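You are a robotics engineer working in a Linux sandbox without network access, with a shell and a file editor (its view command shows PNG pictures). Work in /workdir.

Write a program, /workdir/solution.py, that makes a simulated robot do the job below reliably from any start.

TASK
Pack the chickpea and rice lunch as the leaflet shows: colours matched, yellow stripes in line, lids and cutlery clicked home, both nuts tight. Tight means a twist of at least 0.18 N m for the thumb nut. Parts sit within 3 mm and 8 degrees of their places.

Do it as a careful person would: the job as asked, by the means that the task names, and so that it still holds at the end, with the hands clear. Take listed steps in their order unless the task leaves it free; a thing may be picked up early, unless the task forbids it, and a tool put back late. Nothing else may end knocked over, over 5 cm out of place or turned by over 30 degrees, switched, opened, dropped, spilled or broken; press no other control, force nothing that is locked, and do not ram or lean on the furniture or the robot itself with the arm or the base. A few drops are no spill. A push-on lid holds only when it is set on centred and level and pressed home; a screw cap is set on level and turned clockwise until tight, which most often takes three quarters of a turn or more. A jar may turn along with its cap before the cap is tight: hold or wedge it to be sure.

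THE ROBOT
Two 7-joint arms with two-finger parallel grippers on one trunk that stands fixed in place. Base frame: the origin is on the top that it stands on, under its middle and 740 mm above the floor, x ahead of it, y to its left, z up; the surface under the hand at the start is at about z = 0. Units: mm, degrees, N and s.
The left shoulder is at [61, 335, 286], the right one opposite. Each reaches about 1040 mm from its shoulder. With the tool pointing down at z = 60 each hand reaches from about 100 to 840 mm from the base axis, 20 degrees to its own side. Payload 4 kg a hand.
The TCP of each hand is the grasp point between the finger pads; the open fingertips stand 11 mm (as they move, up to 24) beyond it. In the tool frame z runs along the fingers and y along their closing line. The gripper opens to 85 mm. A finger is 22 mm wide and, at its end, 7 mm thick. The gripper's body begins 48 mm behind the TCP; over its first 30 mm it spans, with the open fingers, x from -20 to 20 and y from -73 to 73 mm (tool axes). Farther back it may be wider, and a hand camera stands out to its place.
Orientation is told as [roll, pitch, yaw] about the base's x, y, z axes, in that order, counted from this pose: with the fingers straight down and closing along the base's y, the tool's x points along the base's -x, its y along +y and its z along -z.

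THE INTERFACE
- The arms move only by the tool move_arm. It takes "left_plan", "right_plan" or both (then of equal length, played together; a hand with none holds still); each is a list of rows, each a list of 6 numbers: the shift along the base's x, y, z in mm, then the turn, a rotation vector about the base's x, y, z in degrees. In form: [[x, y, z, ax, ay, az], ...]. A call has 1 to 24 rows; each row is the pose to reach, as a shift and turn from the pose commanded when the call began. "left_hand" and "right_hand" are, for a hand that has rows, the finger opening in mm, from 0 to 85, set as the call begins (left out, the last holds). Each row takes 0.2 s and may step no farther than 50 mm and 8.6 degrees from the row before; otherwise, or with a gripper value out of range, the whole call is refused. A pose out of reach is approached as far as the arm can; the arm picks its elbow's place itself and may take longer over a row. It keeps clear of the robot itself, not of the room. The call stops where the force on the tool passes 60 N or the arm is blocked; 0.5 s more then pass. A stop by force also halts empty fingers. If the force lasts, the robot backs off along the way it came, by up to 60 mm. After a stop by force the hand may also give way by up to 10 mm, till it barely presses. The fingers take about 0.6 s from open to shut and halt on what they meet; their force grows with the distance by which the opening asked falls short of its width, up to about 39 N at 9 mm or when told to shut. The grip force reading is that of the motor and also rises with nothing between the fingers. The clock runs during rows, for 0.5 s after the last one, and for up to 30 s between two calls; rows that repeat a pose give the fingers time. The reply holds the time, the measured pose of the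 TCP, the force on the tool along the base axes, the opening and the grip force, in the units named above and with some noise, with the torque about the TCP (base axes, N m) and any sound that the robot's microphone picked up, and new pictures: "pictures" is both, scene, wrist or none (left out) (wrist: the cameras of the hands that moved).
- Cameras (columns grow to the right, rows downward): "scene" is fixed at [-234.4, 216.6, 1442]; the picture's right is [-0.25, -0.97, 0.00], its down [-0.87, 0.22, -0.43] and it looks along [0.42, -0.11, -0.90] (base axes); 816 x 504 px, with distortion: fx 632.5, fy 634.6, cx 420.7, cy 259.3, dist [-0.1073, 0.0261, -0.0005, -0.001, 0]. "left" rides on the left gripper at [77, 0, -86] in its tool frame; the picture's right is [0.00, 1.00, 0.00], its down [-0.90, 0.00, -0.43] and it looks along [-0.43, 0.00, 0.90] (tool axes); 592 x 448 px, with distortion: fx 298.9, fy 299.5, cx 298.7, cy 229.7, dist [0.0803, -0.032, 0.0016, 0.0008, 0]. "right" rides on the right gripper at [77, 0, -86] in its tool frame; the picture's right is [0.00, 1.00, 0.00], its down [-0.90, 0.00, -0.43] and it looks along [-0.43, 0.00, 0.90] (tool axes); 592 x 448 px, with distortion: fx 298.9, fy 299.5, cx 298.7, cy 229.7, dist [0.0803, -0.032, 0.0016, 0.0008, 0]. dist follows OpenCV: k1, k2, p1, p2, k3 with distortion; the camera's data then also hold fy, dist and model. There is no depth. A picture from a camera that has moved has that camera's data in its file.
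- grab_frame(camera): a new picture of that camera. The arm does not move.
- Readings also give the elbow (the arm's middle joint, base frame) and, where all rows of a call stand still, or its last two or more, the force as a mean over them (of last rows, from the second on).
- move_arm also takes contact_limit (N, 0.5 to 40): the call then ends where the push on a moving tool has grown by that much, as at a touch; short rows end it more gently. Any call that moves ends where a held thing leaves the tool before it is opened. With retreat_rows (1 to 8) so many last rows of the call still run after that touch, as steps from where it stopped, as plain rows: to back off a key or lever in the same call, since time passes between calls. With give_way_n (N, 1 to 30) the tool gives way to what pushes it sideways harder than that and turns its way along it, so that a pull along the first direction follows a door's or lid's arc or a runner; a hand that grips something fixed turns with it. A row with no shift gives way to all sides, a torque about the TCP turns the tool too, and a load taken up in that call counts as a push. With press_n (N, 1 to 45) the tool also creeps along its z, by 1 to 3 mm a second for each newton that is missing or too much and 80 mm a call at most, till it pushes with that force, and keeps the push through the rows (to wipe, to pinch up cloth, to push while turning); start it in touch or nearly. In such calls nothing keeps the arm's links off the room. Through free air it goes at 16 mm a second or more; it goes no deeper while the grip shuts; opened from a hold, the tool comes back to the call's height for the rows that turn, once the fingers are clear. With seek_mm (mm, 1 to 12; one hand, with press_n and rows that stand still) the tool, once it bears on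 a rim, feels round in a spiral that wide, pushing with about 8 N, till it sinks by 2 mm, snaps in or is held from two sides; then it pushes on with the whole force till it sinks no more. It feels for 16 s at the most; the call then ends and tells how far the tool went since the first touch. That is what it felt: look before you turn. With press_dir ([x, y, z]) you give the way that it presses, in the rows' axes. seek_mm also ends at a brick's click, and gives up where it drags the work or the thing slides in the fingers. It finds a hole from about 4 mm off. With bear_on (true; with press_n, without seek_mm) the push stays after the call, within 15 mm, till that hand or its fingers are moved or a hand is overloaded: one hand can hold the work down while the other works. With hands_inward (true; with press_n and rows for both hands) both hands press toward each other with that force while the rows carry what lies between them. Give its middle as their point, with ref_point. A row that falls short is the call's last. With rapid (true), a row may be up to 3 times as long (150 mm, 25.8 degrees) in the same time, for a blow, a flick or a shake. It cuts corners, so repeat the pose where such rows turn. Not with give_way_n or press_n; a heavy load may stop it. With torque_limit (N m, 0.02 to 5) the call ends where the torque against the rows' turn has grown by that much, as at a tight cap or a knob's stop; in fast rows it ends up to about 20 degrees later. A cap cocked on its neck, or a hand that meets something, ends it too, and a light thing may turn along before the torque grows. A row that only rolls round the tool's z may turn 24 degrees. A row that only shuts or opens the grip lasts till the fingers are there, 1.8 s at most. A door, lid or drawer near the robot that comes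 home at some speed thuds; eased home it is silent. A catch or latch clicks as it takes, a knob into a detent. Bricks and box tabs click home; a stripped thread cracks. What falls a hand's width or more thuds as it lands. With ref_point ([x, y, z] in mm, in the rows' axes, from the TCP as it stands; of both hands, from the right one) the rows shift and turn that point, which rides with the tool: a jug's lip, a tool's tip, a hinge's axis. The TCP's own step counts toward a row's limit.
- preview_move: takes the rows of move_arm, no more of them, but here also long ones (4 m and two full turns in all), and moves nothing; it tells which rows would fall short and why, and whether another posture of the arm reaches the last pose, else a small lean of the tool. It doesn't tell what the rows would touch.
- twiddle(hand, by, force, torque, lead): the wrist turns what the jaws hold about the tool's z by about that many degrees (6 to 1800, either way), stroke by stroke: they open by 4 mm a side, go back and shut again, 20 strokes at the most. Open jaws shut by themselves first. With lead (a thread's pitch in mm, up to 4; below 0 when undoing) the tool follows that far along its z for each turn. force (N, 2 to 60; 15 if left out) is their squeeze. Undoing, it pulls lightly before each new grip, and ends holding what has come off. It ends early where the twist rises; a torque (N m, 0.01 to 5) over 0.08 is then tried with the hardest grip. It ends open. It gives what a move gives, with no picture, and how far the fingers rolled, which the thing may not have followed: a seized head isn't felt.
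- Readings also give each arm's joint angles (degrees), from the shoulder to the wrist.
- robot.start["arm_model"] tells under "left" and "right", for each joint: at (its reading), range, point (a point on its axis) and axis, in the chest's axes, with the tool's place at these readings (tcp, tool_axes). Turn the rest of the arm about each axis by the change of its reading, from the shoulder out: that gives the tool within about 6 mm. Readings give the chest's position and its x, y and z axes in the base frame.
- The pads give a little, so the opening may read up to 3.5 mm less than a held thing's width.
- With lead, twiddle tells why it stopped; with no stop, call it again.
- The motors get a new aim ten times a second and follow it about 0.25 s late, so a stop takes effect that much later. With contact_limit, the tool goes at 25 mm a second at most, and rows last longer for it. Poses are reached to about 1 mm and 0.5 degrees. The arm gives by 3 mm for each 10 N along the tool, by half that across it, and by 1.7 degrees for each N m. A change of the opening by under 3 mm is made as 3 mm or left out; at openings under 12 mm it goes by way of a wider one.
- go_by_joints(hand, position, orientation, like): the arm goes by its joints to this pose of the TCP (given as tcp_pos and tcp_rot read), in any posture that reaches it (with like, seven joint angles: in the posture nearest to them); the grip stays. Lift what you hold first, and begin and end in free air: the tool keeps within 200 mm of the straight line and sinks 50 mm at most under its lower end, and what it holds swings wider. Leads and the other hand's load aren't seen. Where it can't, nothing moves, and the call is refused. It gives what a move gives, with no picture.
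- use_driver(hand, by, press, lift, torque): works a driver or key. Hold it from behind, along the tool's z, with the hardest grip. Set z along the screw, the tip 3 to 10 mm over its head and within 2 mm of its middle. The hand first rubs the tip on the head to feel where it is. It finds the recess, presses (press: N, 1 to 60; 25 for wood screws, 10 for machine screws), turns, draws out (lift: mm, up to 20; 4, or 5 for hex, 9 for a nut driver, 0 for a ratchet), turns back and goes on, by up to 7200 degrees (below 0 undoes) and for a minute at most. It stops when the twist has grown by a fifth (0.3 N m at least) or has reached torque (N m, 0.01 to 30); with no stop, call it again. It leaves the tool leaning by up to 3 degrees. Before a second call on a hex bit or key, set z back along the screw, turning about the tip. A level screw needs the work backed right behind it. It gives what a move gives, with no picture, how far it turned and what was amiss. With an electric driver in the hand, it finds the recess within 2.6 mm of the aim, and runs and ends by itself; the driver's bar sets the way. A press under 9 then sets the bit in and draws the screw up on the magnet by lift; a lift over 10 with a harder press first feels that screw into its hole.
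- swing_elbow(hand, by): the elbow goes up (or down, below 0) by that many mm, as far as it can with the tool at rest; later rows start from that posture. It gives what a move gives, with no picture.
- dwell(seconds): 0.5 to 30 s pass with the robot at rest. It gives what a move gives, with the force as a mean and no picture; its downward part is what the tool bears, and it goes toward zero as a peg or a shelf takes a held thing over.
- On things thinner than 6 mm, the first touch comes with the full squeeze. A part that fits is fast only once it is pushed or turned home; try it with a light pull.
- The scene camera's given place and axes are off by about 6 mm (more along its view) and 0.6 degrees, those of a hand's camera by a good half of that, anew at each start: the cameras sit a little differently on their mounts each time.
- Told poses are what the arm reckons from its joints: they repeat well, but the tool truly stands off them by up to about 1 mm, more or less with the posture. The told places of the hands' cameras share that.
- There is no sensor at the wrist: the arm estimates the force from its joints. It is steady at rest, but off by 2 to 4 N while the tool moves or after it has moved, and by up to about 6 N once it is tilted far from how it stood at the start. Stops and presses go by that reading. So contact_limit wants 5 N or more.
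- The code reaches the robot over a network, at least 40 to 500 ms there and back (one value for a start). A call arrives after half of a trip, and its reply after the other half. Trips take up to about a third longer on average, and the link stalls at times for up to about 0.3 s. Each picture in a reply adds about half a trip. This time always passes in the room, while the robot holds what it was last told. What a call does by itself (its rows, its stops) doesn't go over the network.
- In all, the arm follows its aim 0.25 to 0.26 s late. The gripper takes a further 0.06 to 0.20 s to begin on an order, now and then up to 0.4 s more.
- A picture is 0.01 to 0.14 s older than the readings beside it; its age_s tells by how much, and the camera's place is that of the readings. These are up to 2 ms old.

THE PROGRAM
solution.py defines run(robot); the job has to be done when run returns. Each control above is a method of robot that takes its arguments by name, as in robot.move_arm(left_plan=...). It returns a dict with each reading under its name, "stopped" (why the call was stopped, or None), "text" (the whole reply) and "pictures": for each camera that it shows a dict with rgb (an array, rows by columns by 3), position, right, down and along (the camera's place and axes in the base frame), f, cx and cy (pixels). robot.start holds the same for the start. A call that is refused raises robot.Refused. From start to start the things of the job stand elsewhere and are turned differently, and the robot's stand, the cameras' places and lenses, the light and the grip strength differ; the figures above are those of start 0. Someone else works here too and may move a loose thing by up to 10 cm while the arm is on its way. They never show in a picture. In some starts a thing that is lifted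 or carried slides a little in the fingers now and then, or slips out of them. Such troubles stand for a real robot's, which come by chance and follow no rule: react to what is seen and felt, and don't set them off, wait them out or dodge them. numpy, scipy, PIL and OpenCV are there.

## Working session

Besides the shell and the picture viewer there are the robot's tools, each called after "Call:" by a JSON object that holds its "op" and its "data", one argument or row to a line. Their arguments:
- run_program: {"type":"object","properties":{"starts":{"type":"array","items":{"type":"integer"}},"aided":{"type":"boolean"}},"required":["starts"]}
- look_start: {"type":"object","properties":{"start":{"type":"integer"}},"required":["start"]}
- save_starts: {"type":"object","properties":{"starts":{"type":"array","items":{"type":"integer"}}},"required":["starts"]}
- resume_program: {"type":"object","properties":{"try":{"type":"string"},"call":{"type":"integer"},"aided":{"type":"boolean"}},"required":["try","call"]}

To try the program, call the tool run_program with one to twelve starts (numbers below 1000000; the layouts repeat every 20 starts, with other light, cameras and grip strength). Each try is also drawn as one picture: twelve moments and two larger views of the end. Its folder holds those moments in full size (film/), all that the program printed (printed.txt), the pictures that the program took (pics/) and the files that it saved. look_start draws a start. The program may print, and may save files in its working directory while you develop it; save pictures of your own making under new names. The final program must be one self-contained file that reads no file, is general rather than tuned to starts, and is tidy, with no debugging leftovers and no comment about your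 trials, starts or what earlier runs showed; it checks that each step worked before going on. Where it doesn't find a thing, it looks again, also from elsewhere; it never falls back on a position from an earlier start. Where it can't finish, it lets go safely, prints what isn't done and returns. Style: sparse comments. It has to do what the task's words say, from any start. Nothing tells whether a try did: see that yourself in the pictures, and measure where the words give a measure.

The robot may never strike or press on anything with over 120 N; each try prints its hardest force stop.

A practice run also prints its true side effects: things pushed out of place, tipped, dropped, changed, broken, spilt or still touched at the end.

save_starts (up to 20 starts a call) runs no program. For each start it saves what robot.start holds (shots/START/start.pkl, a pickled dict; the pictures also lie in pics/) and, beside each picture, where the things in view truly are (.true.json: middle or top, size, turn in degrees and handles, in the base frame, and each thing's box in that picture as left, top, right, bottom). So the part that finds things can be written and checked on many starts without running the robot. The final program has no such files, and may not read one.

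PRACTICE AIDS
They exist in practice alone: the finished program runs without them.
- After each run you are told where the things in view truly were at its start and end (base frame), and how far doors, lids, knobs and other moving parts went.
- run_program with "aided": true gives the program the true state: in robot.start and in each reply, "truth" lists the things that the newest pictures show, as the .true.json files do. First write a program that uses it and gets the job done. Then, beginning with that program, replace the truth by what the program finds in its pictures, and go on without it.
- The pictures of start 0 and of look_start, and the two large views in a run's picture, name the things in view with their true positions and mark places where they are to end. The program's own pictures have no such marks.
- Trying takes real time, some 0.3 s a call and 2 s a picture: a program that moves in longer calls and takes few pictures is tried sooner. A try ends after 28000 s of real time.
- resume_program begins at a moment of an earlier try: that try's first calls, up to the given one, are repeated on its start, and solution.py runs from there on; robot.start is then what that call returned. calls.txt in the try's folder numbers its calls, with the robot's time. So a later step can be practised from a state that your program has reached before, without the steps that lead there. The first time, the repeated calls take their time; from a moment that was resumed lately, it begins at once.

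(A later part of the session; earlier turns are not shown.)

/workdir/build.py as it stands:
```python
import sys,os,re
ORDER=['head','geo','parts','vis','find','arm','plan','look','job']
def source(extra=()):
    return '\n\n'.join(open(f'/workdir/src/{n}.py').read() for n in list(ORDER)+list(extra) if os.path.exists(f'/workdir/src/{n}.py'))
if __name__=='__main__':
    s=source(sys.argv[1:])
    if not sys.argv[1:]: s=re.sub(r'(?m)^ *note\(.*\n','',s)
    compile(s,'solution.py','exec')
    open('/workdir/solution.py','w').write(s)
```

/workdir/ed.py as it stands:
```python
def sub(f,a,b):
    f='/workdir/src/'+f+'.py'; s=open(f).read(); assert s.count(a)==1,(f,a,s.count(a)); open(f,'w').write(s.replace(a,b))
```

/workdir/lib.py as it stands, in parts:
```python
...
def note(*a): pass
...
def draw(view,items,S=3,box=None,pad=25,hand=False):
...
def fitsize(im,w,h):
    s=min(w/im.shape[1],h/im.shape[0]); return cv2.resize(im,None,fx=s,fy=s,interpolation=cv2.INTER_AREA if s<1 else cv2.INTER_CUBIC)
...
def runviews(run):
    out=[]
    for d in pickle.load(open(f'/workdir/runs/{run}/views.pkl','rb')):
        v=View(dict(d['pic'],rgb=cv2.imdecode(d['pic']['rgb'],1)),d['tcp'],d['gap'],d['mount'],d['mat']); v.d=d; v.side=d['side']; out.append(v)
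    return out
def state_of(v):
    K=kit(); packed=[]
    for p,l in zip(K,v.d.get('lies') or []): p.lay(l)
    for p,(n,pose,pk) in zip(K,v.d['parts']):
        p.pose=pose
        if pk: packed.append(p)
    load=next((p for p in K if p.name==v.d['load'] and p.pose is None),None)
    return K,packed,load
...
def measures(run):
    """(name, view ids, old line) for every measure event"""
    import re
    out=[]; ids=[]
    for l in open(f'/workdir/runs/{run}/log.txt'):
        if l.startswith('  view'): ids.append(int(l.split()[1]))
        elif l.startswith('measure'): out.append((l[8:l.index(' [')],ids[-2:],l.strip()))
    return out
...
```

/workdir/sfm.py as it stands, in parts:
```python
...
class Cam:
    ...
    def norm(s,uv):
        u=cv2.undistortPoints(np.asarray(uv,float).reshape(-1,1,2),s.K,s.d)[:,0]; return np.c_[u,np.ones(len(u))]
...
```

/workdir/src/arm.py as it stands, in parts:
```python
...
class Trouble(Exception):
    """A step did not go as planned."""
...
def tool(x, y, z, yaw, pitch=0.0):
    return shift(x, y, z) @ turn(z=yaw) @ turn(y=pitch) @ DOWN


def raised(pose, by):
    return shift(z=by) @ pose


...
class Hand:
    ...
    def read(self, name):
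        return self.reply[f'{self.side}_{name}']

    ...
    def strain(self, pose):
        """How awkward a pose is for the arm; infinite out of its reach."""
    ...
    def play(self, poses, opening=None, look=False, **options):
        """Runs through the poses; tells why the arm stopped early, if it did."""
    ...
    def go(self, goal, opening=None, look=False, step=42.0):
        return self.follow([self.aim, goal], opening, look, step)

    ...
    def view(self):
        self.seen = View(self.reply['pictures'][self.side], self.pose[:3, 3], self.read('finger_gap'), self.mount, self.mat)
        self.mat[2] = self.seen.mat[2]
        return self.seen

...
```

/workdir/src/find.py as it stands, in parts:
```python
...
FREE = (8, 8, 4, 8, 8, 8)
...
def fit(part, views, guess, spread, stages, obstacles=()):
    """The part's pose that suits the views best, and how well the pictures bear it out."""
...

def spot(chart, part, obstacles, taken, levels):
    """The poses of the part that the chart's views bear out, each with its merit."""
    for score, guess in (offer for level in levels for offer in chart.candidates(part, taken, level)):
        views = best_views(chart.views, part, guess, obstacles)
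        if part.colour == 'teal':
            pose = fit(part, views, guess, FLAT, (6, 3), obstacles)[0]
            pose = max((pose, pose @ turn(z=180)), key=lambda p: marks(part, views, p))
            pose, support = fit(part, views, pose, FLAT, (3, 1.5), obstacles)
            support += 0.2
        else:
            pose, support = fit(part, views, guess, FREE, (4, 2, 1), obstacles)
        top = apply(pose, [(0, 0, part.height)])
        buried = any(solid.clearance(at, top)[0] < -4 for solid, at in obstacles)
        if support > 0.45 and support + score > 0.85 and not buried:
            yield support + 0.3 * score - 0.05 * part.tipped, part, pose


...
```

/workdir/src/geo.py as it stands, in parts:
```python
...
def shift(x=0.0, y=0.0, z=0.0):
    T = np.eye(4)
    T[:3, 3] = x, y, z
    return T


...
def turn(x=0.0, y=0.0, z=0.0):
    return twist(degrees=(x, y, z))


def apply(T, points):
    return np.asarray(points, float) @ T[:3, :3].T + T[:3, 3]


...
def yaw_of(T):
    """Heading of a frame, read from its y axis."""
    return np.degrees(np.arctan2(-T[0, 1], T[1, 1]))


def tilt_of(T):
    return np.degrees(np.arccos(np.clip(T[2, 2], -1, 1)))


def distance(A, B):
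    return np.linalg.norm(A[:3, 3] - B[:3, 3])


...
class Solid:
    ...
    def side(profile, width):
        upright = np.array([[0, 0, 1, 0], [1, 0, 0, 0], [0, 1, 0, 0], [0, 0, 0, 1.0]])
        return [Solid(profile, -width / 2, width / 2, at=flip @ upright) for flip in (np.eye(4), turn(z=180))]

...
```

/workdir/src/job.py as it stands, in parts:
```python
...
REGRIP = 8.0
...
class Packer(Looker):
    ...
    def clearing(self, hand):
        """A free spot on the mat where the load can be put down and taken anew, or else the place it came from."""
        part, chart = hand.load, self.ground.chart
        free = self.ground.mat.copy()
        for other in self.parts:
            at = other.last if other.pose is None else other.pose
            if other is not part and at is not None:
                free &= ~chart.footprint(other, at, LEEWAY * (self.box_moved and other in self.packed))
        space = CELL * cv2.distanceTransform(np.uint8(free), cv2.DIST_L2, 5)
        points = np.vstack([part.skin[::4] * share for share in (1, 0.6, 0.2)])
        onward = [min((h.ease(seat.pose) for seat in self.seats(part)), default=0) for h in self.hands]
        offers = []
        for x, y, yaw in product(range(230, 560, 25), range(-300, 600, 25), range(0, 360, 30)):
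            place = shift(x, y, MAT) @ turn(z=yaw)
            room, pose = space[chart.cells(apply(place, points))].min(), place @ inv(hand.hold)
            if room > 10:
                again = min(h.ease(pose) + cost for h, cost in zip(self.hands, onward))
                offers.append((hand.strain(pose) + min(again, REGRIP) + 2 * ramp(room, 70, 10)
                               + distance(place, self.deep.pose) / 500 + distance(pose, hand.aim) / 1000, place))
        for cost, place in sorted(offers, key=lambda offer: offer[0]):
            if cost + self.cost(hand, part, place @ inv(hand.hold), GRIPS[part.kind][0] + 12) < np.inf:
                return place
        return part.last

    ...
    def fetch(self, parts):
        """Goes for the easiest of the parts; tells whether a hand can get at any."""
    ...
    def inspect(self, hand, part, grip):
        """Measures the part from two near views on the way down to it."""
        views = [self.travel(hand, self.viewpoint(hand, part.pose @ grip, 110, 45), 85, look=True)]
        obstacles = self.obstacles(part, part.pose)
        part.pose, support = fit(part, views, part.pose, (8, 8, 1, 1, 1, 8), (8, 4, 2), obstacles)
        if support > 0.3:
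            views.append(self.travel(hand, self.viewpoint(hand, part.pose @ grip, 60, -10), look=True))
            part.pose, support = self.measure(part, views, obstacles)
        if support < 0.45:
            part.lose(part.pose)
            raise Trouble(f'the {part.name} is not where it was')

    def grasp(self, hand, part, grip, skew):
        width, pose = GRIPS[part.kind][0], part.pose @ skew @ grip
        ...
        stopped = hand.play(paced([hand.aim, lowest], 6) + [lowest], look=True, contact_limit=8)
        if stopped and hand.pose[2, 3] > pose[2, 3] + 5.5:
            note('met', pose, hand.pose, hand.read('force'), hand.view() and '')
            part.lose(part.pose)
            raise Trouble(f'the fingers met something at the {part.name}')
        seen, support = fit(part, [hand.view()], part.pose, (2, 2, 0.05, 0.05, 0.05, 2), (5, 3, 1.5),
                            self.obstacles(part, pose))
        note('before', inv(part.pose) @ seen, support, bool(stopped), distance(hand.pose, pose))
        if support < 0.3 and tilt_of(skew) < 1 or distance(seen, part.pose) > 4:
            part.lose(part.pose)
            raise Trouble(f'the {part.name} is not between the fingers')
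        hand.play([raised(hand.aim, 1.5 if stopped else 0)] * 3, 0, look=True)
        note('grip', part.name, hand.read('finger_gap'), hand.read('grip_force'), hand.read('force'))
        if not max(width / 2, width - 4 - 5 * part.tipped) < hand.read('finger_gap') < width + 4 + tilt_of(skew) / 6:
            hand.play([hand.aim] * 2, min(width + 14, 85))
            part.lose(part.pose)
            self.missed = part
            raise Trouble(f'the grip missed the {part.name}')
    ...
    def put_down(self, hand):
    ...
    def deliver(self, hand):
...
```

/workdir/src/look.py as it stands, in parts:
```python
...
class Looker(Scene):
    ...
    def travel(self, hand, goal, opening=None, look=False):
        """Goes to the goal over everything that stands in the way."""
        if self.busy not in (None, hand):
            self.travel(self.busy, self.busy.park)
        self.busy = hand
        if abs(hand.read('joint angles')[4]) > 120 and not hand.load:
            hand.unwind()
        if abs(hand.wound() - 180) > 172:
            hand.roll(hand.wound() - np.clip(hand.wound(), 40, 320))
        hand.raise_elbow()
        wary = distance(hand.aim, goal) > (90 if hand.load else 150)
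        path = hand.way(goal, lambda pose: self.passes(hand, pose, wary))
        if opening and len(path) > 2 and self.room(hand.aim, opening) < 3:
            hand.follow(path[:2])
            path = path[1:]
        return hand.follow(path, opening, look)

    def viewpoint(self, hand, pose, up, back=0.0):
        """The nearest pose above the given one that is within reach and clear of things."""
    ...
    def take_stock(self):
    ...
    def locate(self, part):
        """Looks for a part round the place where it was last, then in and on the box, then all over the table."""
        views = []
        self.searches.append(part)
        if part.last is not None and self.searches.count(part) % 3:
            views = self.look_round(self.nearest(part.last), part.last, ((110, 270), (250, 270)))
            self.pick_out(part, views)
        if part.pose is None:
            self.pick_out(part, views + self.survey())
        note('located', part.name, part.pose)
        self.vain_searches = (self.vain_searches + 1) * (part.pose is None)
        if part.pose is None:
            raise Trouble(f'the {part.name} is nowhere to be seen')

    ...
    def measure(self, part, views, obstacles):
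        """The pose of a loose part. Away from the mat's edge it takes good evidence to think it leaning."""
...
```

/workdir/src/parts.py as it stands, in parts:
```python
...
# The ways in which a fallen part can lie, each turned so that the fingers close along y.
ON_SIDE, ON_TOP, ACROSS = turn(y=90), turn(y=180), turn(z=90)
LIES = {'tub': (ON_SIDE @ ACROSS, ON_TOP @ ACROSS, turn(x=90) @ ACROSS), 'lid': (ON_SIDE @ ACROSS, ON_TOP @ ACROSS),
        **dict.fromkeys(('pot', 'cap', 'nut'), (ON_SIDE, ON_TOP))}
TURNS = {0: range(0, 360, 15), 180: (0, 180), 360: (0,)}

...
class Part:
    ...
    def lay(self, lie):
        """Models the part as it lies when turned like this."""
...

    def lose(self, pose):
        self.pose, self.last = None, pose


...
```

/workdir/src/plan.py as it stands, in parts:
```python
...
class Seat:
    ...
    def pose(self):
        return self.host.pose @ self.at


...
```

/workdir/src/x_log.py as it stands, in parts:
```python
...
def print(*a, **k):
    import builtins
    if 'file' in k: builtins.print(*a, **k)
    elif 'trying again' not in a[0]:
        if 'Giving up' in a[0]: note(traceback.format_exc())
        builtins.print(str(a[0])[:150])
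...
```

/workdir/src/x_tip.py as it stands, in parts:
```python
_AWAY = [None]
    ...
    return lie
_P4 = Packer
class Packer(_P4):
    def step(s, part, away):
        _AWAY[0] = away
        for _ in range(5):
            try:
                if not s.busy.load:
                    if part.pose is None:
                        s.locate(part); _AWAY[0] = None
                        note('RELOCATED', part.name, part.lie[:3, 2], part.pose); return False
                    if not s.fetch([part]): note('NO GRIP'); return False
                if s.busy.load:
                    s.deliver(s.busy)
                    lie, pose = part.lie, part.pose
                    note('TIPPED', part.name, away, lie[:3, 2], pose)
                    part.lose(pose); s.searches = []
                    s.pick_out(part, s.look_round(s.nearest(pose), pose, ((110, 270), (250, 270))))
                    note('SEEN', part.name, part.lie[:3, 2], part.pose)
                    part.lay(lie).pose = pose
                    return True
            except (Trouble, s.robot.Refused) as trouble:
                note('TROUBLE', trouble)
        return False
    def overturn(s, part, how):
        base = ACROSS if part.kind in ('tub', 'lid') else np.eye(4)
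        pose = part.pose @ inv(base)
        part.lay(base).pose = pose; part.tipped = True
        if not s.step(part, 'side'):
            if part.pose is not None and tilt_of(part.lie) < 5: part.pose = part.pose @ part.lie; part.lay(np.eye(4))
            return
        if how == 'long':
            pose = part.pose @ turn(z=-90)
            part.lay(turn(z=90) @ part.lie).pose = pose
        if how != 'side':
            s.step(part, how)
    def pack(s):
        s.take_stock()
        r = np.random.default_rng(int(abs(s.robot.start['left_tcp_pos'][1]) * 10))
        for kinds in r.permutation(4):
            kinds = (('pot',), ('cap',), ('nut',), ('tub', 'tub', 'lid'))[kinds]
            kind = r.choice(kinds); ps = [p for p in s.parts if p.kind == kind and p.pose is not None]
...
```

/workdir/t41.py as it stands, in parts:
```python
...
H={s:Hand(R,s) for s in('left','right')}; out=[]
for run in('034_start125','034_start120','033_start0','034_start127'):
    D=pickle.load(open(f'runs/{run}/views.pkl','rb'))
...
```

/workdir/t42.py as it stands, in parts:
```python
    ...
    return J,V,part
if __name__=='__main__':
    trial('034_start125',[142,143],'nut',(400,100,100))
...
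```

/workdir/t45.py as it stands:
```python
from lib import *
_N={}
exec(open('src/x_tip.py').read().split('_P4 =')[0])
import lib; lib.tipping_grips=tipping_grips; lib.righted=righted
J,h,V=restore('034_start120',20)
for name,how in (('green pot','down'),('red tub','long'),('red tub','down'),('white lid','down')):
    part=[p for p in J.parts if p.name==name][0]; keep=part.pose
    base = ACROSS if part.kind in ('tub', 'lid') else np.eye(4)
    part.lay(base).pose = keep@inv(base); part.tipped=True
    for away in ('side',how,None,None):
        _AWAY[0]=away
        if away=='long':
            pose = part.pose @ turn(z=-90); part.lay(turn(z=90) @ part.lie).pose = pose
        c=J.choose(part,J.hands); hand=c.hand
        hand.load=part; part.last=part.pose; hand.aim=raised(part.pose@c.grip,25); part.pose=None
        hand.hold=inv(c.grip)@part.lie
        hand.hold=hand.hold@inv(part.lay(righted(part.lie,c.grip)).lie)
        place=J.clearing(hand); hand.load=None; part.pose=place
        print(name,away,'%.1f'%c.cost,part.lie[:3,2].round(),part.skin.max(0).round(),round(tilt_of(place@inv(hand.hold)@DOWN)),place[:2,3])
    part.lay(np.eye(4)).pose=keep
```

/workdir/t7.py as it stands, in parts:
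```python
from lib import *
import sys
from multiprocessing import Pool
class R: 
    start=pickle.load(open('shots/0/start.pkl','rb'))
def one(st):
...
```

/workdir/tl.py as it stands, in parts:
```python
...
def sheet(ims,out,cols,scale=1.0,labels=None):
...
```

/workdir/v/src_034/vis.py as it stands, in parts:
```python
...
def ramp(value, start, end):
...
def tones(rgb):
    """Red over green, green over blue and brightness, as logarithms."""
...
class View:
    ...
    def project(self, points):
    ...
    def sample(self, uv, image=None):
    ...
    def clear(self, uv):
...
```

View /workdir/v/a.png

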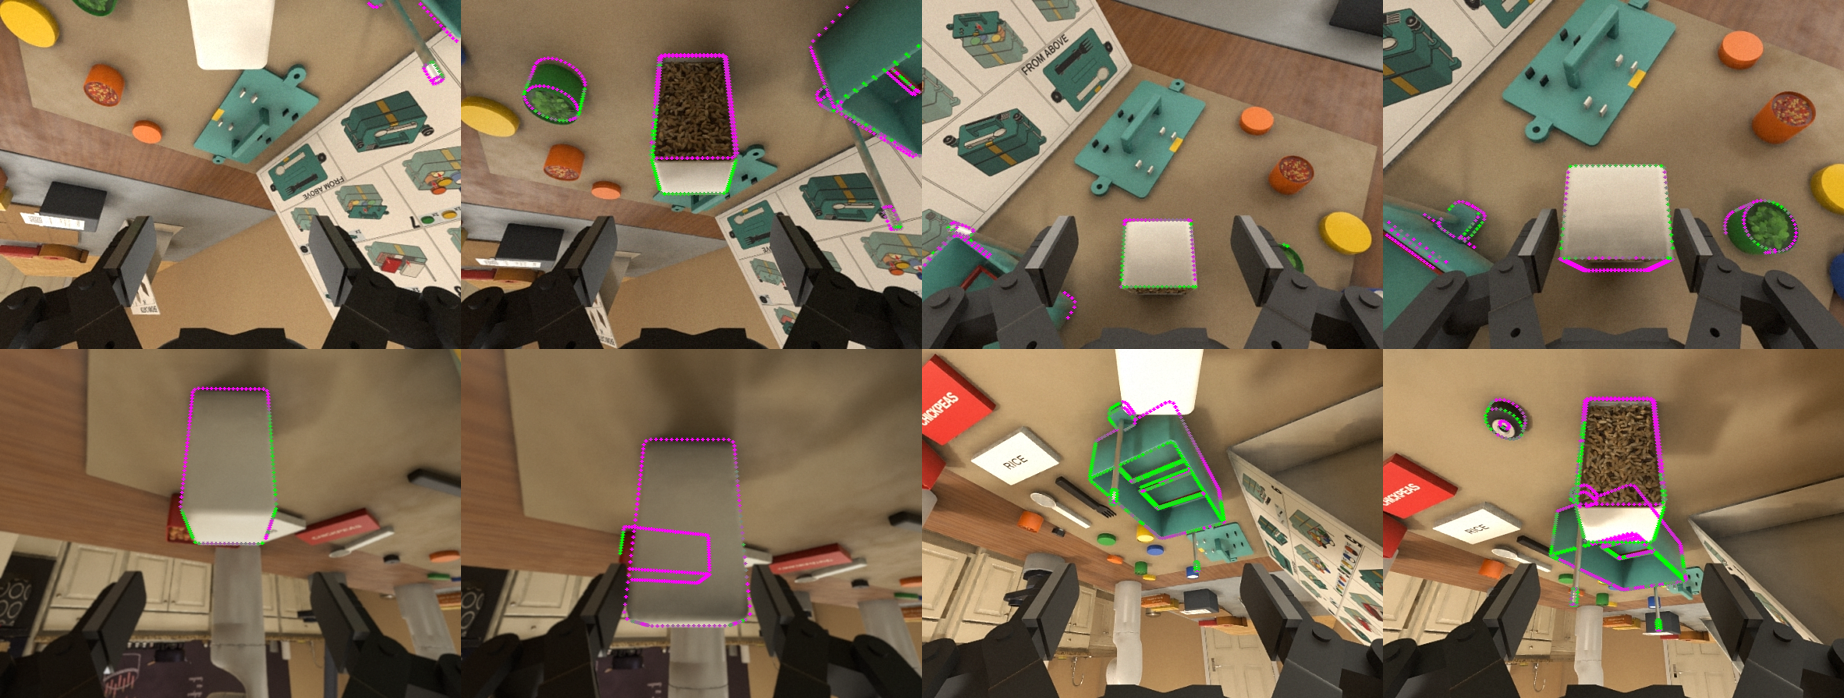

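```bash
cd /workdir; export OMP_NUM_THREADS=1 OPENBLAS_NUM_THREADS=1; cat > t47.py <<'E'
from lib import *
import re
def crop(v,p,r=34):
    u=v.project(np.array([p],float))[0]; k=r*300/np.linalg.norm(v.pose[:3,3]-p)
    return cv2.resize(cv2.getRectSubPix(v.rgb,(int(2*k),int(2*k)),tuple(u.astype(float))).astype(np.uint8),(200,200),interpolation=cv2.INTER_CUBIC)
if __name__=='__main__':
    ims=[];L=[]
    for st in (0,1,2,3,5,7):
        V=runviews(f'035_start{st}'); ids=[]
        for l in open(f'runs/035_start{st}/log.txt'):
            if l.startswith('  view'): ids.append(int(l.split()[1]))
            if l.startswith(('SEEN','measure')) and ' cap ' in l and '[' in l:
                q=np.array([float(a) for a in l[l.index('[')+1:].split()[:3]])+(0,0,12)
                ims.append(crop(V[ids[-1]],q)); L.append(f'{st}:{ids[-1]} {l[:4]}')
    sheet(ims,'a',9,labels=L)
E
python3 t47.py
```

```text
(no output)
```

View /workdir/v/a.png

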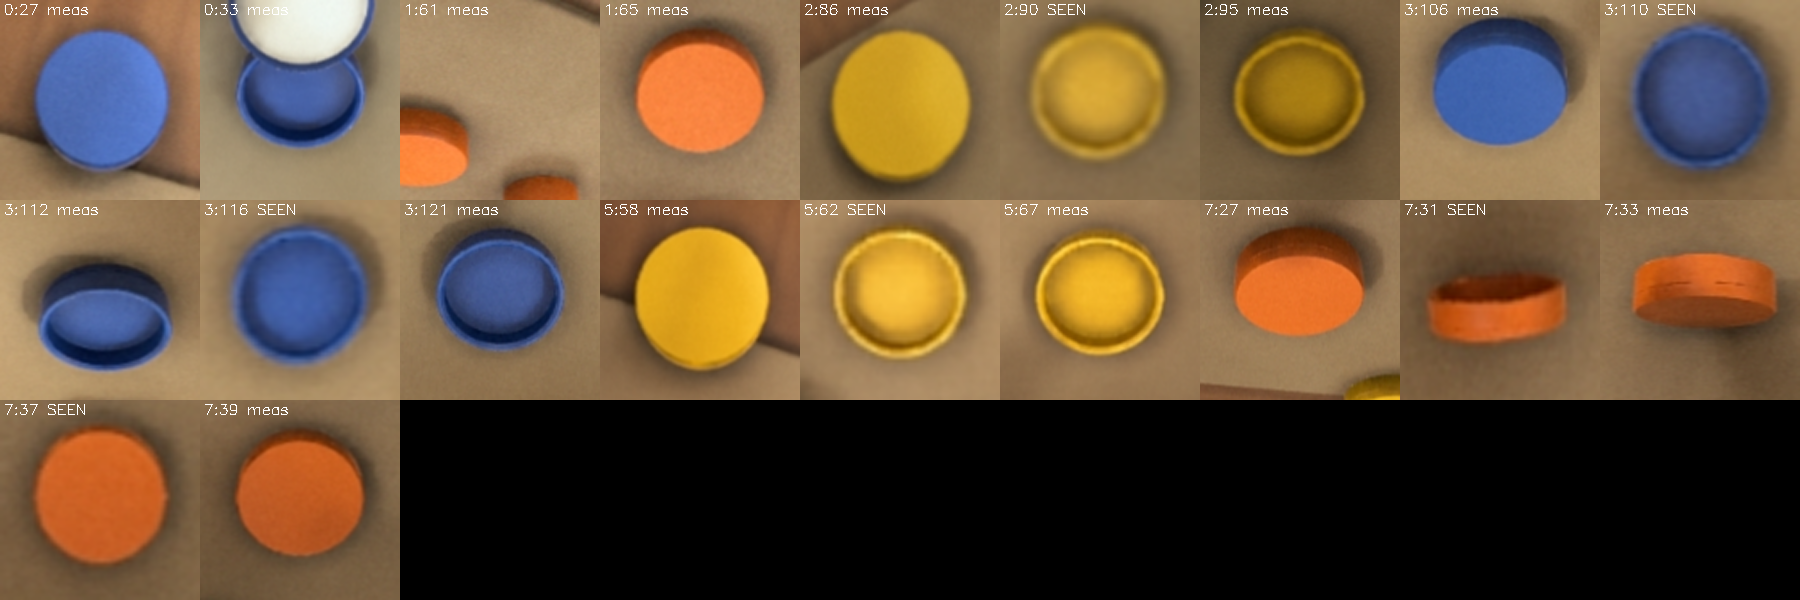

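```bash
cd /workdir; export OMP_NUM_THREADS=1 OPENBLAS_NUM_THREADS=1; cat > t48.py <<'E'
from lib import *
import re,collections
def relief(view,part,pose,first=1.5,last=8.6):
    solid=part.solids[0]; eye=apply(inv(pose@solid.at),view.pose[:3,3])
    z=solid.high if eye[2]>solid.low else solid.low
    lines=solid.points[:,None]-solid.normals[:,None]*np.arange(first,last)[:,None]
    uv=view.project(apply(pose@solid.at,np.dstack([lines,np.full(lines.shape[:2],z)])))
    tone=tones(view.sample(uv,cv2.GaussianBlur(view.rgb,(0,0),0.7)))
    r=np.ptp(tone,axis=1).max(-1)
    return np.median(r),np.percentile(r,75),z==solid.high,abs(eye[2]-z)/np.linalg.norm(eye),np.linalg.norm(eye),view.clear(uv).mean()
if __name__=='__main__':
  out=collections.defaultdict(list)
  for run in ['034_start120','034_start122','034_start127','030_start103','030_start105','031_start111','031_start114','031_start116']:
    V=runviews(run)
    for n,ids,l in measures(run):
        k=n.split()[-1]
        if k not in LIES: continue
        v=V[ids[1]]; K=state_of(v)[0]; part=min((p for p in K if p.name==n and p.pose is not None),key=lambda p:distance(p.pose,v.tool))
        pose,s=fit(part,[V[i] for i in ids],part.pose,FREE,(3,1.5,1))
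        out[n if k in('pot','tub') else k].append(relief(v,part,pose)[:2])
  for n,o in out.items(): o=np.array(o); print(n,len(o),'median',o[:,0].min().round(2),np.median(o[:,0]).round(2),o[:,0].max().round(2),' p75',o[:,1].min().round(2),np.median(o[:,1]).round(2),o[:,1].max().round(2))
  for st in (0,1,2,3,5,7):
    V=runviews(f'035_start{st}'); ids=[]; lie=None
    for l in open(f'runs/035_start{st}/log.txt'):
        if l.startswith('  view'): ids.append(int(l.split()[1]))
        if l.startswith('measure'):
            n=l[8:l.index(' [')]; v=V[ids[-1]]; K=state_of(v)[0]; part=min((p for p in K if p.name==n and p.pose is not None),key=lambda p:distance(p.pose,v.tool))
            pose,s=fit(part,[V[i] for i in ids[-2:]],part.pose,FREE,(6,3,1.5,1))
            if part.tipped or part.kind=='cap':
                r=relief(v,part,pose); print(st,ids[-1],n,part.lie[:3,2].round().astype(int),'s%.2f'%s,'%.2f %.2f top=%d steep %.2f d%.0f'%r[:5])
E
python3 t48.py
```

```text
red tub 11 median 0.01 0.67 0.83  p75 0.02 0.95 1.18
white tub 10 median 0.48 0.62 0.71  p75 0.7 0.81 0.95
lid 17 median 0.01 0.05 0.09  p75 0.01 0.06 0.13
green pot 8 median 0.51 0.58 0.61  p75 0.61 0.69 0.72
yellow pot 10 median 0.43 0.57 0.64  p75 0.66 0.85 0.99
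orange pot 8 median 0.74 0.81 0.89  p75 0.85 0.95 1.06
blue pot 8 median 0.53 0.6 0.84  p75 1.0 1.08 1.2
cap 36 median 0.02 0.07 0.36  p75 0.02 0.09 0.65
nut 26 median 0.03 0.05 0.14  p75 0.04 0.07 0.19
0 27 blue cap [0 0 1] s0.95 0.05 0.06 top=1 steep 0.91 d210
0 33 blue cap [0 0 1] s0.67 0.99 1.15 top=1 steep 0.79 d181
0 41 green pot [1 0 0] s0.76 0.11 0.18 top=0 steep 0.61 d168
0 47 green pot [ 0  0 -1] s0.74 0.03 0.04 top=0 steep 0.97 d178
0 53 green pot [1 0 0] s0.87 0.27 0.39 top=1 steep 0.08 d251
0 67 nut [1 0 0] s0.84 0.10 0.14 top=1 steep 0.54 d216
0 81 red tub [0 1 0] s0.87 0.19 0.54 top=1 steep 0.12 d182
0 87 red tub [0 1 0] s0.93 0.37 0.46 top=1 steep 0.11 d215
0 93 red tub [1 0 0] s0.60 0.74 0.89 top=1 steep 0.53 d209
1 40 white tub [1 0 0] s0.81 0.07 0.12 top=0 steep 0.63 d158
1 46 white tub [ 0  0 -1] s0.72 0.05 0.07 top=0 steep 0.94 d173
1 52 white tub [1 0 0] s0.43 0.68 0.90 top=1 steep 0.58 d205
1 56 white tub [1 0 0] s0.45 0.29 0.47 top=1 steep 0.04 d232
1 61 orange cap [0 0 1] s0.18 0.03 0.04 top=1 steep 0.55 d176
1 65 orange cap [0 0 1] s0.95 0.05 0.07 top=1 steep 0.81 d199
1 73 green pot [1 0 0] s0.78 0.20 0.26 top=0 steep 0.67 d168
1 79 green pot [ 0  0 -1] s0.71 0.10 0.12 top=0 steep 0.66 d182
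1 85 green pot [1 0 0] s0.89 0.32 0.46 top=1 steep 0.11 d205
2 33 white tub [0 1 0] s0.64 0.05 0.13 top=1 steep 0.11 d183
2 39 white tub [0 1 0] s0.80 0.09 0.16 top=1 steep 0.14 d186
2 45 white tub [1 0 0] s0.59 0.05 0.08 top=0 steep 0.69 d157
2 50 white tub [ 0 -1  0] s0.75 0.10 0.17 top=1 steep 0.11 d186
2 62 nut [1 0 0] s0.74 1.40 1.46 top=0 steep 0.80 d161
2 68 nut [ 0  0 -1] s0.67 0.78 1.02 top=0 steep 0.61 d163
2 74 nut [ 0  0 -1] s0.64 1.02 1.17 top=0 steep 0.63 d164
2 80 nut [ 0  0 -1] s0.67 0.87 0.99 top=0 steep 0.60 d163
2 86 yellow cap [0 0 1] s0.92 0.11 0.12 top=1 steep 0.93 d207
2 95 yellow cap [0 0 1] s0.82 0.69 1.15 top=1 steep 0.87 d195
2 103 green pot [1 0 0] s0.66 0.17 0.30 top=0 steep 0.65 d156
2 109 green pot [ 0  0 -1] s0.81 0.05 0.07 top=0 steep 0.98 d181
2 115 green pot [1 0 0] s0.62 0.56 0.68 top=1 steep 0.64 d175
3 33 nut [1 0 0] s0.73 0.11 0.17 top=1 steep 0.72 d177
3 38 nut [1 0 0] s0.76 0.13 0.16 top=0 steep 0.39 d180
3 44 nut [1 0 0] s0.54 1.48 1.52 top=1 steep 0.55 d213
3 58 yellow pot [1 0 0] s0.80 0.61 0.94 top=0 steep 0.64 d166
3 64 yellow pot [ 0  0 -1] s0.84 0.05 0.06 top=0 steep 0.97 d182
3 70 yellow pot [1 0 0] s0.85 0.25 0.43 top=1 steep 0.04 d267
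3 84 white tub [0 1 0] s0.76 0.07 0.12 top=1 steep 0.11 d185
3 90 white tub [0 1 0] s0.76 0.11 0.21 top=1 steep 0.13 d188
3 96 white tub [1 0 0] s0.71 0.06 0.19 top=0 steep 0.32 d203
3 102 white tub [1 0 0] s0.47 0.72 0.86 top=1 steep 0.56 d200
3 106 blue cap [0 0 1] s0.97 0.06 0.11 top=1 steep 0.68 d194
3 112 blue cap [1 0 0] s0.61 0.70 0.96 top=0 steep 0.83 d189
3 121 blue cap [0 0 1] s0.91 0.53 1.09 top=1 steep 0.84 d192
5 33 nut [1 0 0] s0.73 0.19 0.24 top=1 steep 0.14 d196
5 39 nut [1 0 0] s0.57 1.14 1.25 top=1 steep 0.34 d178
5 45 nut [1 0 0] s0.69 0.09 0.15 top=0 steep 0.37 d174
5 58 yellow cap [0 0 1] s0.98 0.15 0.23 top=1 steep 0.91 d201
5 67 yellow cap [0 0 1] s0.90 0.74 1.41 top=1 steep 0.88 d208
5 75 green pot [1 0 0] s0.67 0.62 0.68 top=1 steep 0.67 d168
5 89 red tub [0 1 0] s0.81 0.30 0.53 top=1 steep 0.10 d178
5 95 red tub [0 1 0] s0.92 0.19 0.30 top=1 steep 0.13 d220
5 101 red tub [1 0 0] s0.57 0.71 0.99 top=1 steep 0.56 d192
7 27 orange cap [0 0 1] s0.92 0.10 0.16 top=1 steep 0.58 d171
7 33 orange cap [1 0 0] s0.91 0.16 0.18 top=1 steep 0.19 d196
7 39 orange cap [0 0 1] s0.93 0.10 0.12 top=1 steep 0.86 d216
7 47 red tub [0 1 0] s0.83 0.15 0.43 top=1 steep 0.10 d219
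7 53 red tub [0 1 0] s0.73 0.15 0.23 top=1 steep 0.13 d184
7 62 red tub [ 0  0 -1] s0.91 0.13 0.19 top=0 steep 0.97 d163
7 74 nut [1 0 0] s0.59 0.11 0.18 top=1 steep 0.05 d202
7 88 yellow pot [1 0 0] s0.65 0.52 0.68 top=1 steep 0.67 d168
```

```bash
cd /workdir; export OMP_NUM_THREADS=1 OPENBLAS_NUM_THREADS=1; cat > t49.py <<'E'
from t48 import *
ims=[];L=[]
def show(run,V,ids,n):
    v=V[ids[-1]]; K=state_of(v)[0]; part=min((p for p in K if p.name==n and p.pose is not None),key=lambda p:distance(p.pose,v.tool))
    pose,s=fit(part,[V[i] for i in ids[-2:]],part.pose,FREE,(6,3,1.5,1)); r=relief(v,part,pose)
    return part,pose,r,s
for run in ['034_start120','034_start122','034_start127','030_start103','030_start105','031_start111','031_start114','031_start116']:
    V=runviews(run)
    for n,ids,l in measures(run):
        if n=='red tub' or 'cap' in n:
            part,pose,r,s=show(run,V,ids,n)
            if (r[0]<.3 if n=='red tub' else r[0]>.2): ims.append(fitsize(draw(V[ids[1]],[(part,pose,[])],3),300,300)); L.append('%s %.2f s%.2f c%.2f'%(n,r[0],s,r[5]))
V=runviews('035_start3'); part,pose,r,s=show('',V,[57,58],'yellow pot'); ims.append(fitsize(draw(V[58],[(part,pose,[])],3),300,300)); L.append('y')
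sheet(ims,'a',6,labels=L)
E
python3 t49.py
```

```text
(no output)
```

View /workdir/v/a.png

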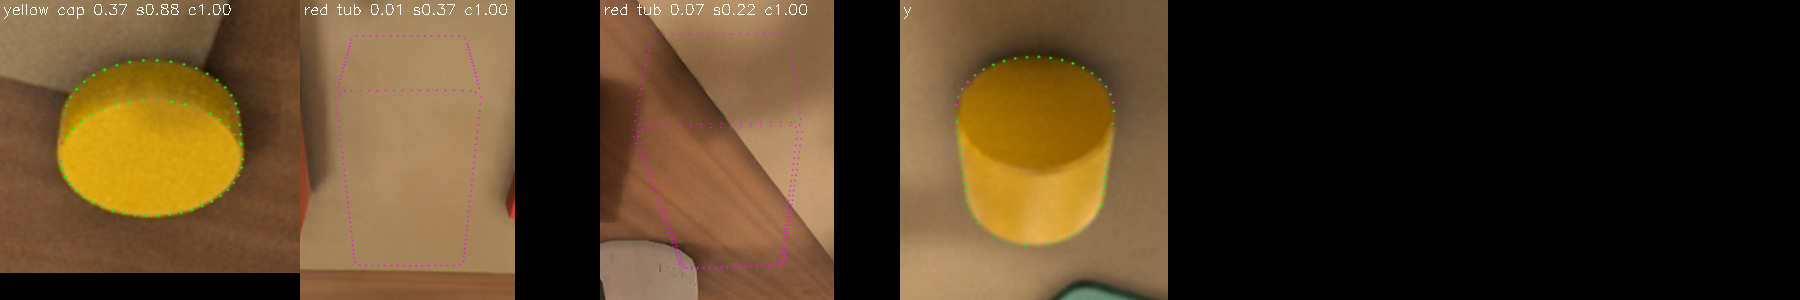

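```bash
cd /workdir; export OMP_NUM_THREADS=1 OPENBLAS_NUM_THREADS=1; sed -i 's/tone=tones(view.sample(uv,cv2.GaussianBlur(view.rgb,(0,0),0.7)))/tone=np.log(view.sample(uv,cv2.GaussianBlur(view.rgb,(0,0),0.7))+40)/' t48.py; python3 t48.py | awk '/median/{print;next} {for(i=1;i<=NF;i++) if($i=="steep") s=$(i+1); if (s>0.3) {printf "%s:%s %s %s %s | ", $1,$2,$3,$4=="cap"||$4=="pot"||$4=="tub"?$4:"", $(NF-5)}}'
```

```text
red tub 11 median 0.01 0.48 0.59  p75 0.02 0.65 0.78
white tub 10 median 0.46 0.59 0.62  p75 0.62 0.73 0.79
lid 17 median 0.01 0.03 0.05  p75 0.02 0.04 0.06
green pot 8 median 0.34 0.43 0.48  p75 0.4 0.51 0.56
yellow pot 10 median 0.43 0.56 0.7  p75 0.47 0.78 0.97
orange pot 8 median 0.5 0.57 0.63  p75 0.64 0.66 0.7
blue pot 8 median 0.53 0.58 0.79  p75 0.94 1.0 1.14
cap 36 median 0.02 0.05 0.16  p75 0.02 0.07 0.27
nut 26 median 0.03 0.04 0.14  p75 0.04 0.05 0.19
0:27 blue cap 0.04 | 0:33 blue cap 0.78 | 0:41 green pot 0.07 | 0:47 green pot 0.02 | 0:67 nut  0.06 | 0:93 red tub 0.50 | 1:40 white tub 0.06 | 1:46 white tub 0.05 | 1:52 white tub 0.47 | 1:61 orange cap 0.03 | 1:65 orange cap 0.04 | 1:73 green pot 0.09 | 1:79 green pot 0.07 | 2:45 white tub 0.05 | 2:62 nut  0.80 | 2:68 nut  0.58 | 2:74 nut  0.70 | 2:80 nut  0.61 | 2:86 yellow cap 0.06 | 2:95 yellow cap 0.28 | 2:103 green pot 0.09 | 2:109 green pot 0.04 | 2:115 green pot 0.33 | 3:33 nut  0.06 | 3:38 nut  0.09 | 3:44 nut  0.92 | 3:58 yellow pot 0.17 | 3:64 yellow pot 0.04 | 3:96 white tub 0.06 | 3:102 white tub 0.57 | 3:106 blue cap 0.05 | 3:112 blue cap 0.56 | 3:121 blue cap 0.43 | 5:39 nut  0.77 | 5:45 nut  0.05 | 5:58 yellow cap 0.09 | 5:67 yellow cap 0.39 | 5:75 green pot 0.34 | 5:101 red tub 0.45 | 7:27 orange cap 0.05 | 7:39 orange cap 0.07 | 7:62 red tub 0.12 | 7:88 yellow pot 0.35 | 
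```

```bash
cd /workdir; export OMP_NUM_THREADS=1 OPENBLAS_NUM_THREADS=1; cat > e3.py <<'E'
from ed import sub
sub('parts','''ON_SIDE, ON_TOP, ACROSS = turn(y=90), turn(y=180), turn(z=90)
LIES = {'tub': (ON_SIDE @ ACROSS, ON_TOP @ ACROSS, turn(x=90) @ ACROSS), 'lid': (ON_SIDE @ ACROSS, ON_TOP @ ACROSS),
        **dict.fromkeys(('pot', 'cap', 'nut'), (ON_SIDE, ON_TOP))}
''','''ON_END, ON_TOP, ON_SIDE = (lie @ turn(z=90) for lie in (turn(y=90), turn(y=180), turn(x=90)))
LIES = {'tub': (ON_END, ON_TOP, ON_SIDE), **dict.fromkeys(('lid', 'pot', 'cap', 'nut'), (ON_END, ON_TOP))}
''')
sub('parts','''    def lose(self, pose):''','''    def flip(self):
        """Takes the part to lie with its top on the other side."""
        if abs(self.lie[2, 2]) < 0.5:
            self.pose = self.pose @ turn(z=180)
        else:
            self.lay(np.eye(4) if self.tipped else ON_TOP).pose = self.pose @ turn(z=90)

    def lose(self, pose):''')
sub('find','''def spot(''','''def flipped(part, view):
    """1 if the view shows a hollow face where a plain one should be or the reverse, -1 if not, 0 if it cannot tell."""
    solid = part.solids[0]
    eye = apply(inv(part.pose @ solid.at), view.pose[:3, 3])
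    face = solid.high if eye[2] > solid.low else solid.low
    spokes = solid.points[:, None] - solid.normals[:, None] * np.arange(1.5, 9)[:, None]
    uv = view.project(apply(part.pose @ solid.at, np.insert(spokes, 2, face, axis=2)))
    if abs(eye[2] - face) < 0.3 * np.linalg.norm(eye) or view.clear(uv).mean() < 0.9:
        return 0
    shades = np.log(view.sample(uv, cv2.GaussianBlur(view.rgb, (0, 0), 0.7)) + 40)
    hollow = np.median(np.ptp(shades, axis=1).max(-1)) > 0.22
    note('   relief', np.median(np.ptp(shades, axis=1).max(-1)), face, abs(eye[2] - face) / np.linalg.norm(eye))
    return 1 if hollow != ((face == solid.high) == (solid.wall > 0)) else -1


def spot(''')
sub('job','''        """Measures the part from two near views on the way down to it."""
''','''        """Measures the part from two near views on the way down to it."""
        if part.tipped:
            grip = tool(0, 0, part.height + 15, yaw_of(grip))
''')
sub('job','''            part.pose, support = self.measure(part, views, obstacles)
''','''            part.pose, support = self.measure(part, views, obstacles)
        if support > 0.3 and part in self.searches and part.kind in LIES and sum(flipped(part, v) for v in views) > 0:
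            part.flip()
            note('FLIP', part.name, part.lie[:3, 2])
            part.pose, support = self.measure(part, views, obstacles)
''')
sub('job','''        if support < 0.3 and tilt_of(skew) < 1 or distance(seen, part.pose) > 4:
''','''        if not part.tipped and (support < 0.3 and tilt_of(skew) < 1 or distance(seen, part.pose) > 4):
''')
sub('job','''                offers.append((hand.strain(pose) + min(again, REGRIP) + 2 * ramp(room, 70, 10)
''','''                failed = sum(ramp(distance(pose, at), 250, 0) for h, p, at in self.failures if h is hand and p is part)
                offers.append((hand.strain(pose) + min(again, REGRIP) + 2 * ramp(room, 70, 10) + failed
''')
sub('look','''        if abs(hand.read('joint angles')[4]) > 120 and not hand.load:''','''        if np.abs(hand.read('joint angles')[2:5:2]).max() > 120 and not hand.load:''')
sub('look','''        note('located', part.name, part.pose)''','''        note('located', part.name, part.lie[:3, 2], part.pose)''')
s=open('src/x_tip.py').read()
s=s[:s.index('_P4 = Packer')]+'''_P4 = Packer
class Tipper(_P4):
    def step(s, part, away):
        _AWAY[0] = away
        for _ in range(5):
            try:
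                if not s.busy.load:
                    if part.pose is None or not s.fetch([part]): break
                if s.busy.load:
                    s.deliver(s.busy); note('TIPPED', part.name, away, part.lie[:3, 2], part.pose); _AWAY[0] = None
                    return True
            except (Trouble, s.robot.Refused) as trouble:
                note('trouble', trouble)
        _AWAY[0] = None
        if s.busy.load: s.put_down(s.busy)
        return False
    def overturn(s, part, how):
        pose = part.pose @ turn(z=-90)
        part.lay(turn(z=90)).pose = pose; part.tipped = True
        if not s.step(part, 'side'): return
        if how == 'long':
            pose = part.pose @ turn(z=-90)
            part.lay(turn(z=90) @ part.lie).pose = pose
        if how != 'side':
            s.step(part, how)
class Packer(_P4):
    def pack(s):
        s.take_stock()
        s.r = r = np.random.default_rng(int(abs(s.robot.start['left_tcp_pos'][1]) * 10) + 1)
        s.drops = [str(r.choice(['pot', 'pot', 'cap', 'nut', 'tub']))]
        s.__class__ = Tipper
        for kind in r.permutation(['pot', 'cap', 'nut', 'tub', 'lid'])[:3]:
            ps = [p for p in s.parts if p.kind == kind and p.pose is not None]
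            part = min(ps, key=lambda p: -p.pose[0, 3] + r.uniform(0, 120))
            how = str(r.choice({'tub': ['long', 'down'], 'lid': ['down'], 'cap': ['down']}.get(kind, ['side', 'down'])))
            note('##### PART', part.name, how)
            s.overturn(part, how)
            s.travel(s.busy, s.viewpoint(s.busy, tool(*s.busy.aim[:3, 3], yaw_of(s.busy.aim)), 170))
            at = part.last if part.pose is None else part.pose
            part.lay(np.eye(4)).lose(shift(*r.normal(0, 30, 2), 80) @ at)
            try: s.locate(part)
            except Trouble as e: note('TROUBLE', e)
        s.__class__ = Packer; s.failures = []
        note('##### JOB', s.drops)
        s.take_stock = lambda: None
        super().pack()
    def check_hold(s, hand, view):
        part = hand.load
        if part.kind in s.drops:
            s.drops.remove(part.kind)
            hand.go(raised(hand.aim, 15) @ turn(y=s.r.choice([-25, 25])))
            hand.load = None; part.lose(hand.pose @ hand.hold); hand.play([hand.aim] * 3, 85)
            note('##### DROP', part.name, part.last)
            raise Trouble('dropped on purpose')
        return super().check_hold(hand, view)
'''
open('src/x_tip.py','w').write(s)
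E
python3 e3.py; sed -i "s/ACROSS/turn(z=90)/" t45.py; python3 t45.py | head -4; sed -i 's/^if __name__.*/if __name__=="__main__":\n    trial("034_start119",[96,97],"orange pot",(480,-90,100))/' t42.py; python3 t42.py | grep -v offer; python3 t7.py | tail -5; python3 build.py x_log x_tip
```

```text
green pot side 2.7 [ 1. -0. -0.] [15. 19. 38.] 35 [ 330. -250.]
green pot down 0.1 [-0.  0. -1.] [19. 19. 30.] 35 [ 280. -275.]
green pot None 0.0 [ 1. -0.  0.] [15. 19. 38.] 55 [ 330. -250.]
green pot None 0.3 [0. 0. 1.] [19. 19. 30.] 55 [ 380. -100.]
034_start119 [96, 97] orange pot (array([1., 0., 0.]), array([ 282.73, -110.36,    3.17]), np.float64(-12.735124611832932), np.float64(1.5232633157847428)) 0.8
034_start125 [142, 143] nut None 3.4
026_start81 [37, 38, 39, 40, 41, 42, 43, 44, 45, 46, 47] white tub (array([ 0.,  0., -1.]), array([303.86,  63.43,   6.99]), np.float64(105.23935799186586), np.float64(3.4882094738625353)) 3.3
033_start5 [174, 175] orange cap (array([0., 0., 1.]), array([499.67, 114.07,  84.34]), np.float64(0.3914285180260857), np.float64(11.752942081320265)) 3.9
15 28s white tub:2.6l0+0[358 444] orange pot:4.8r20+0[ 196 -391] orange cap:3.9l20+0[ 190 -184] yellow cap:5.3l20+0[ 178 -261]
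16 25s red tub:12.2l30+0[190 415] red lid:2.9r0+0[308 328] yellow cap:3.3l20+0[ 237 -339] nut:9.0r10+0[216 258] nut:9.4l10+0[575 176]
17 21s red tub:3.0l0+0[289 472] white lid:3.4l10+0[293 297] red lid:4.0l0+0[290 385] nut:11.0r30+0[177 395] spoon:2.7r0+0[187 184]
18 22s red tub:3.4l0+0[301 458] white lid:3.0r0+0[321 288] red lid:3.0r20+0[176 335] nut:4.3r0+0[180  89]
19 20s red tub:6.1l20+0[174 504] white lid:4.1r0+0[303 192] red lid:6.1r10+0[180 190] blue pot:3.4l20+0[ 184 -163] green cap:5.1l30+0[ 177 -388] nut:2.6l0+0[356 331] fork:4.8r10+0[245 325]
```

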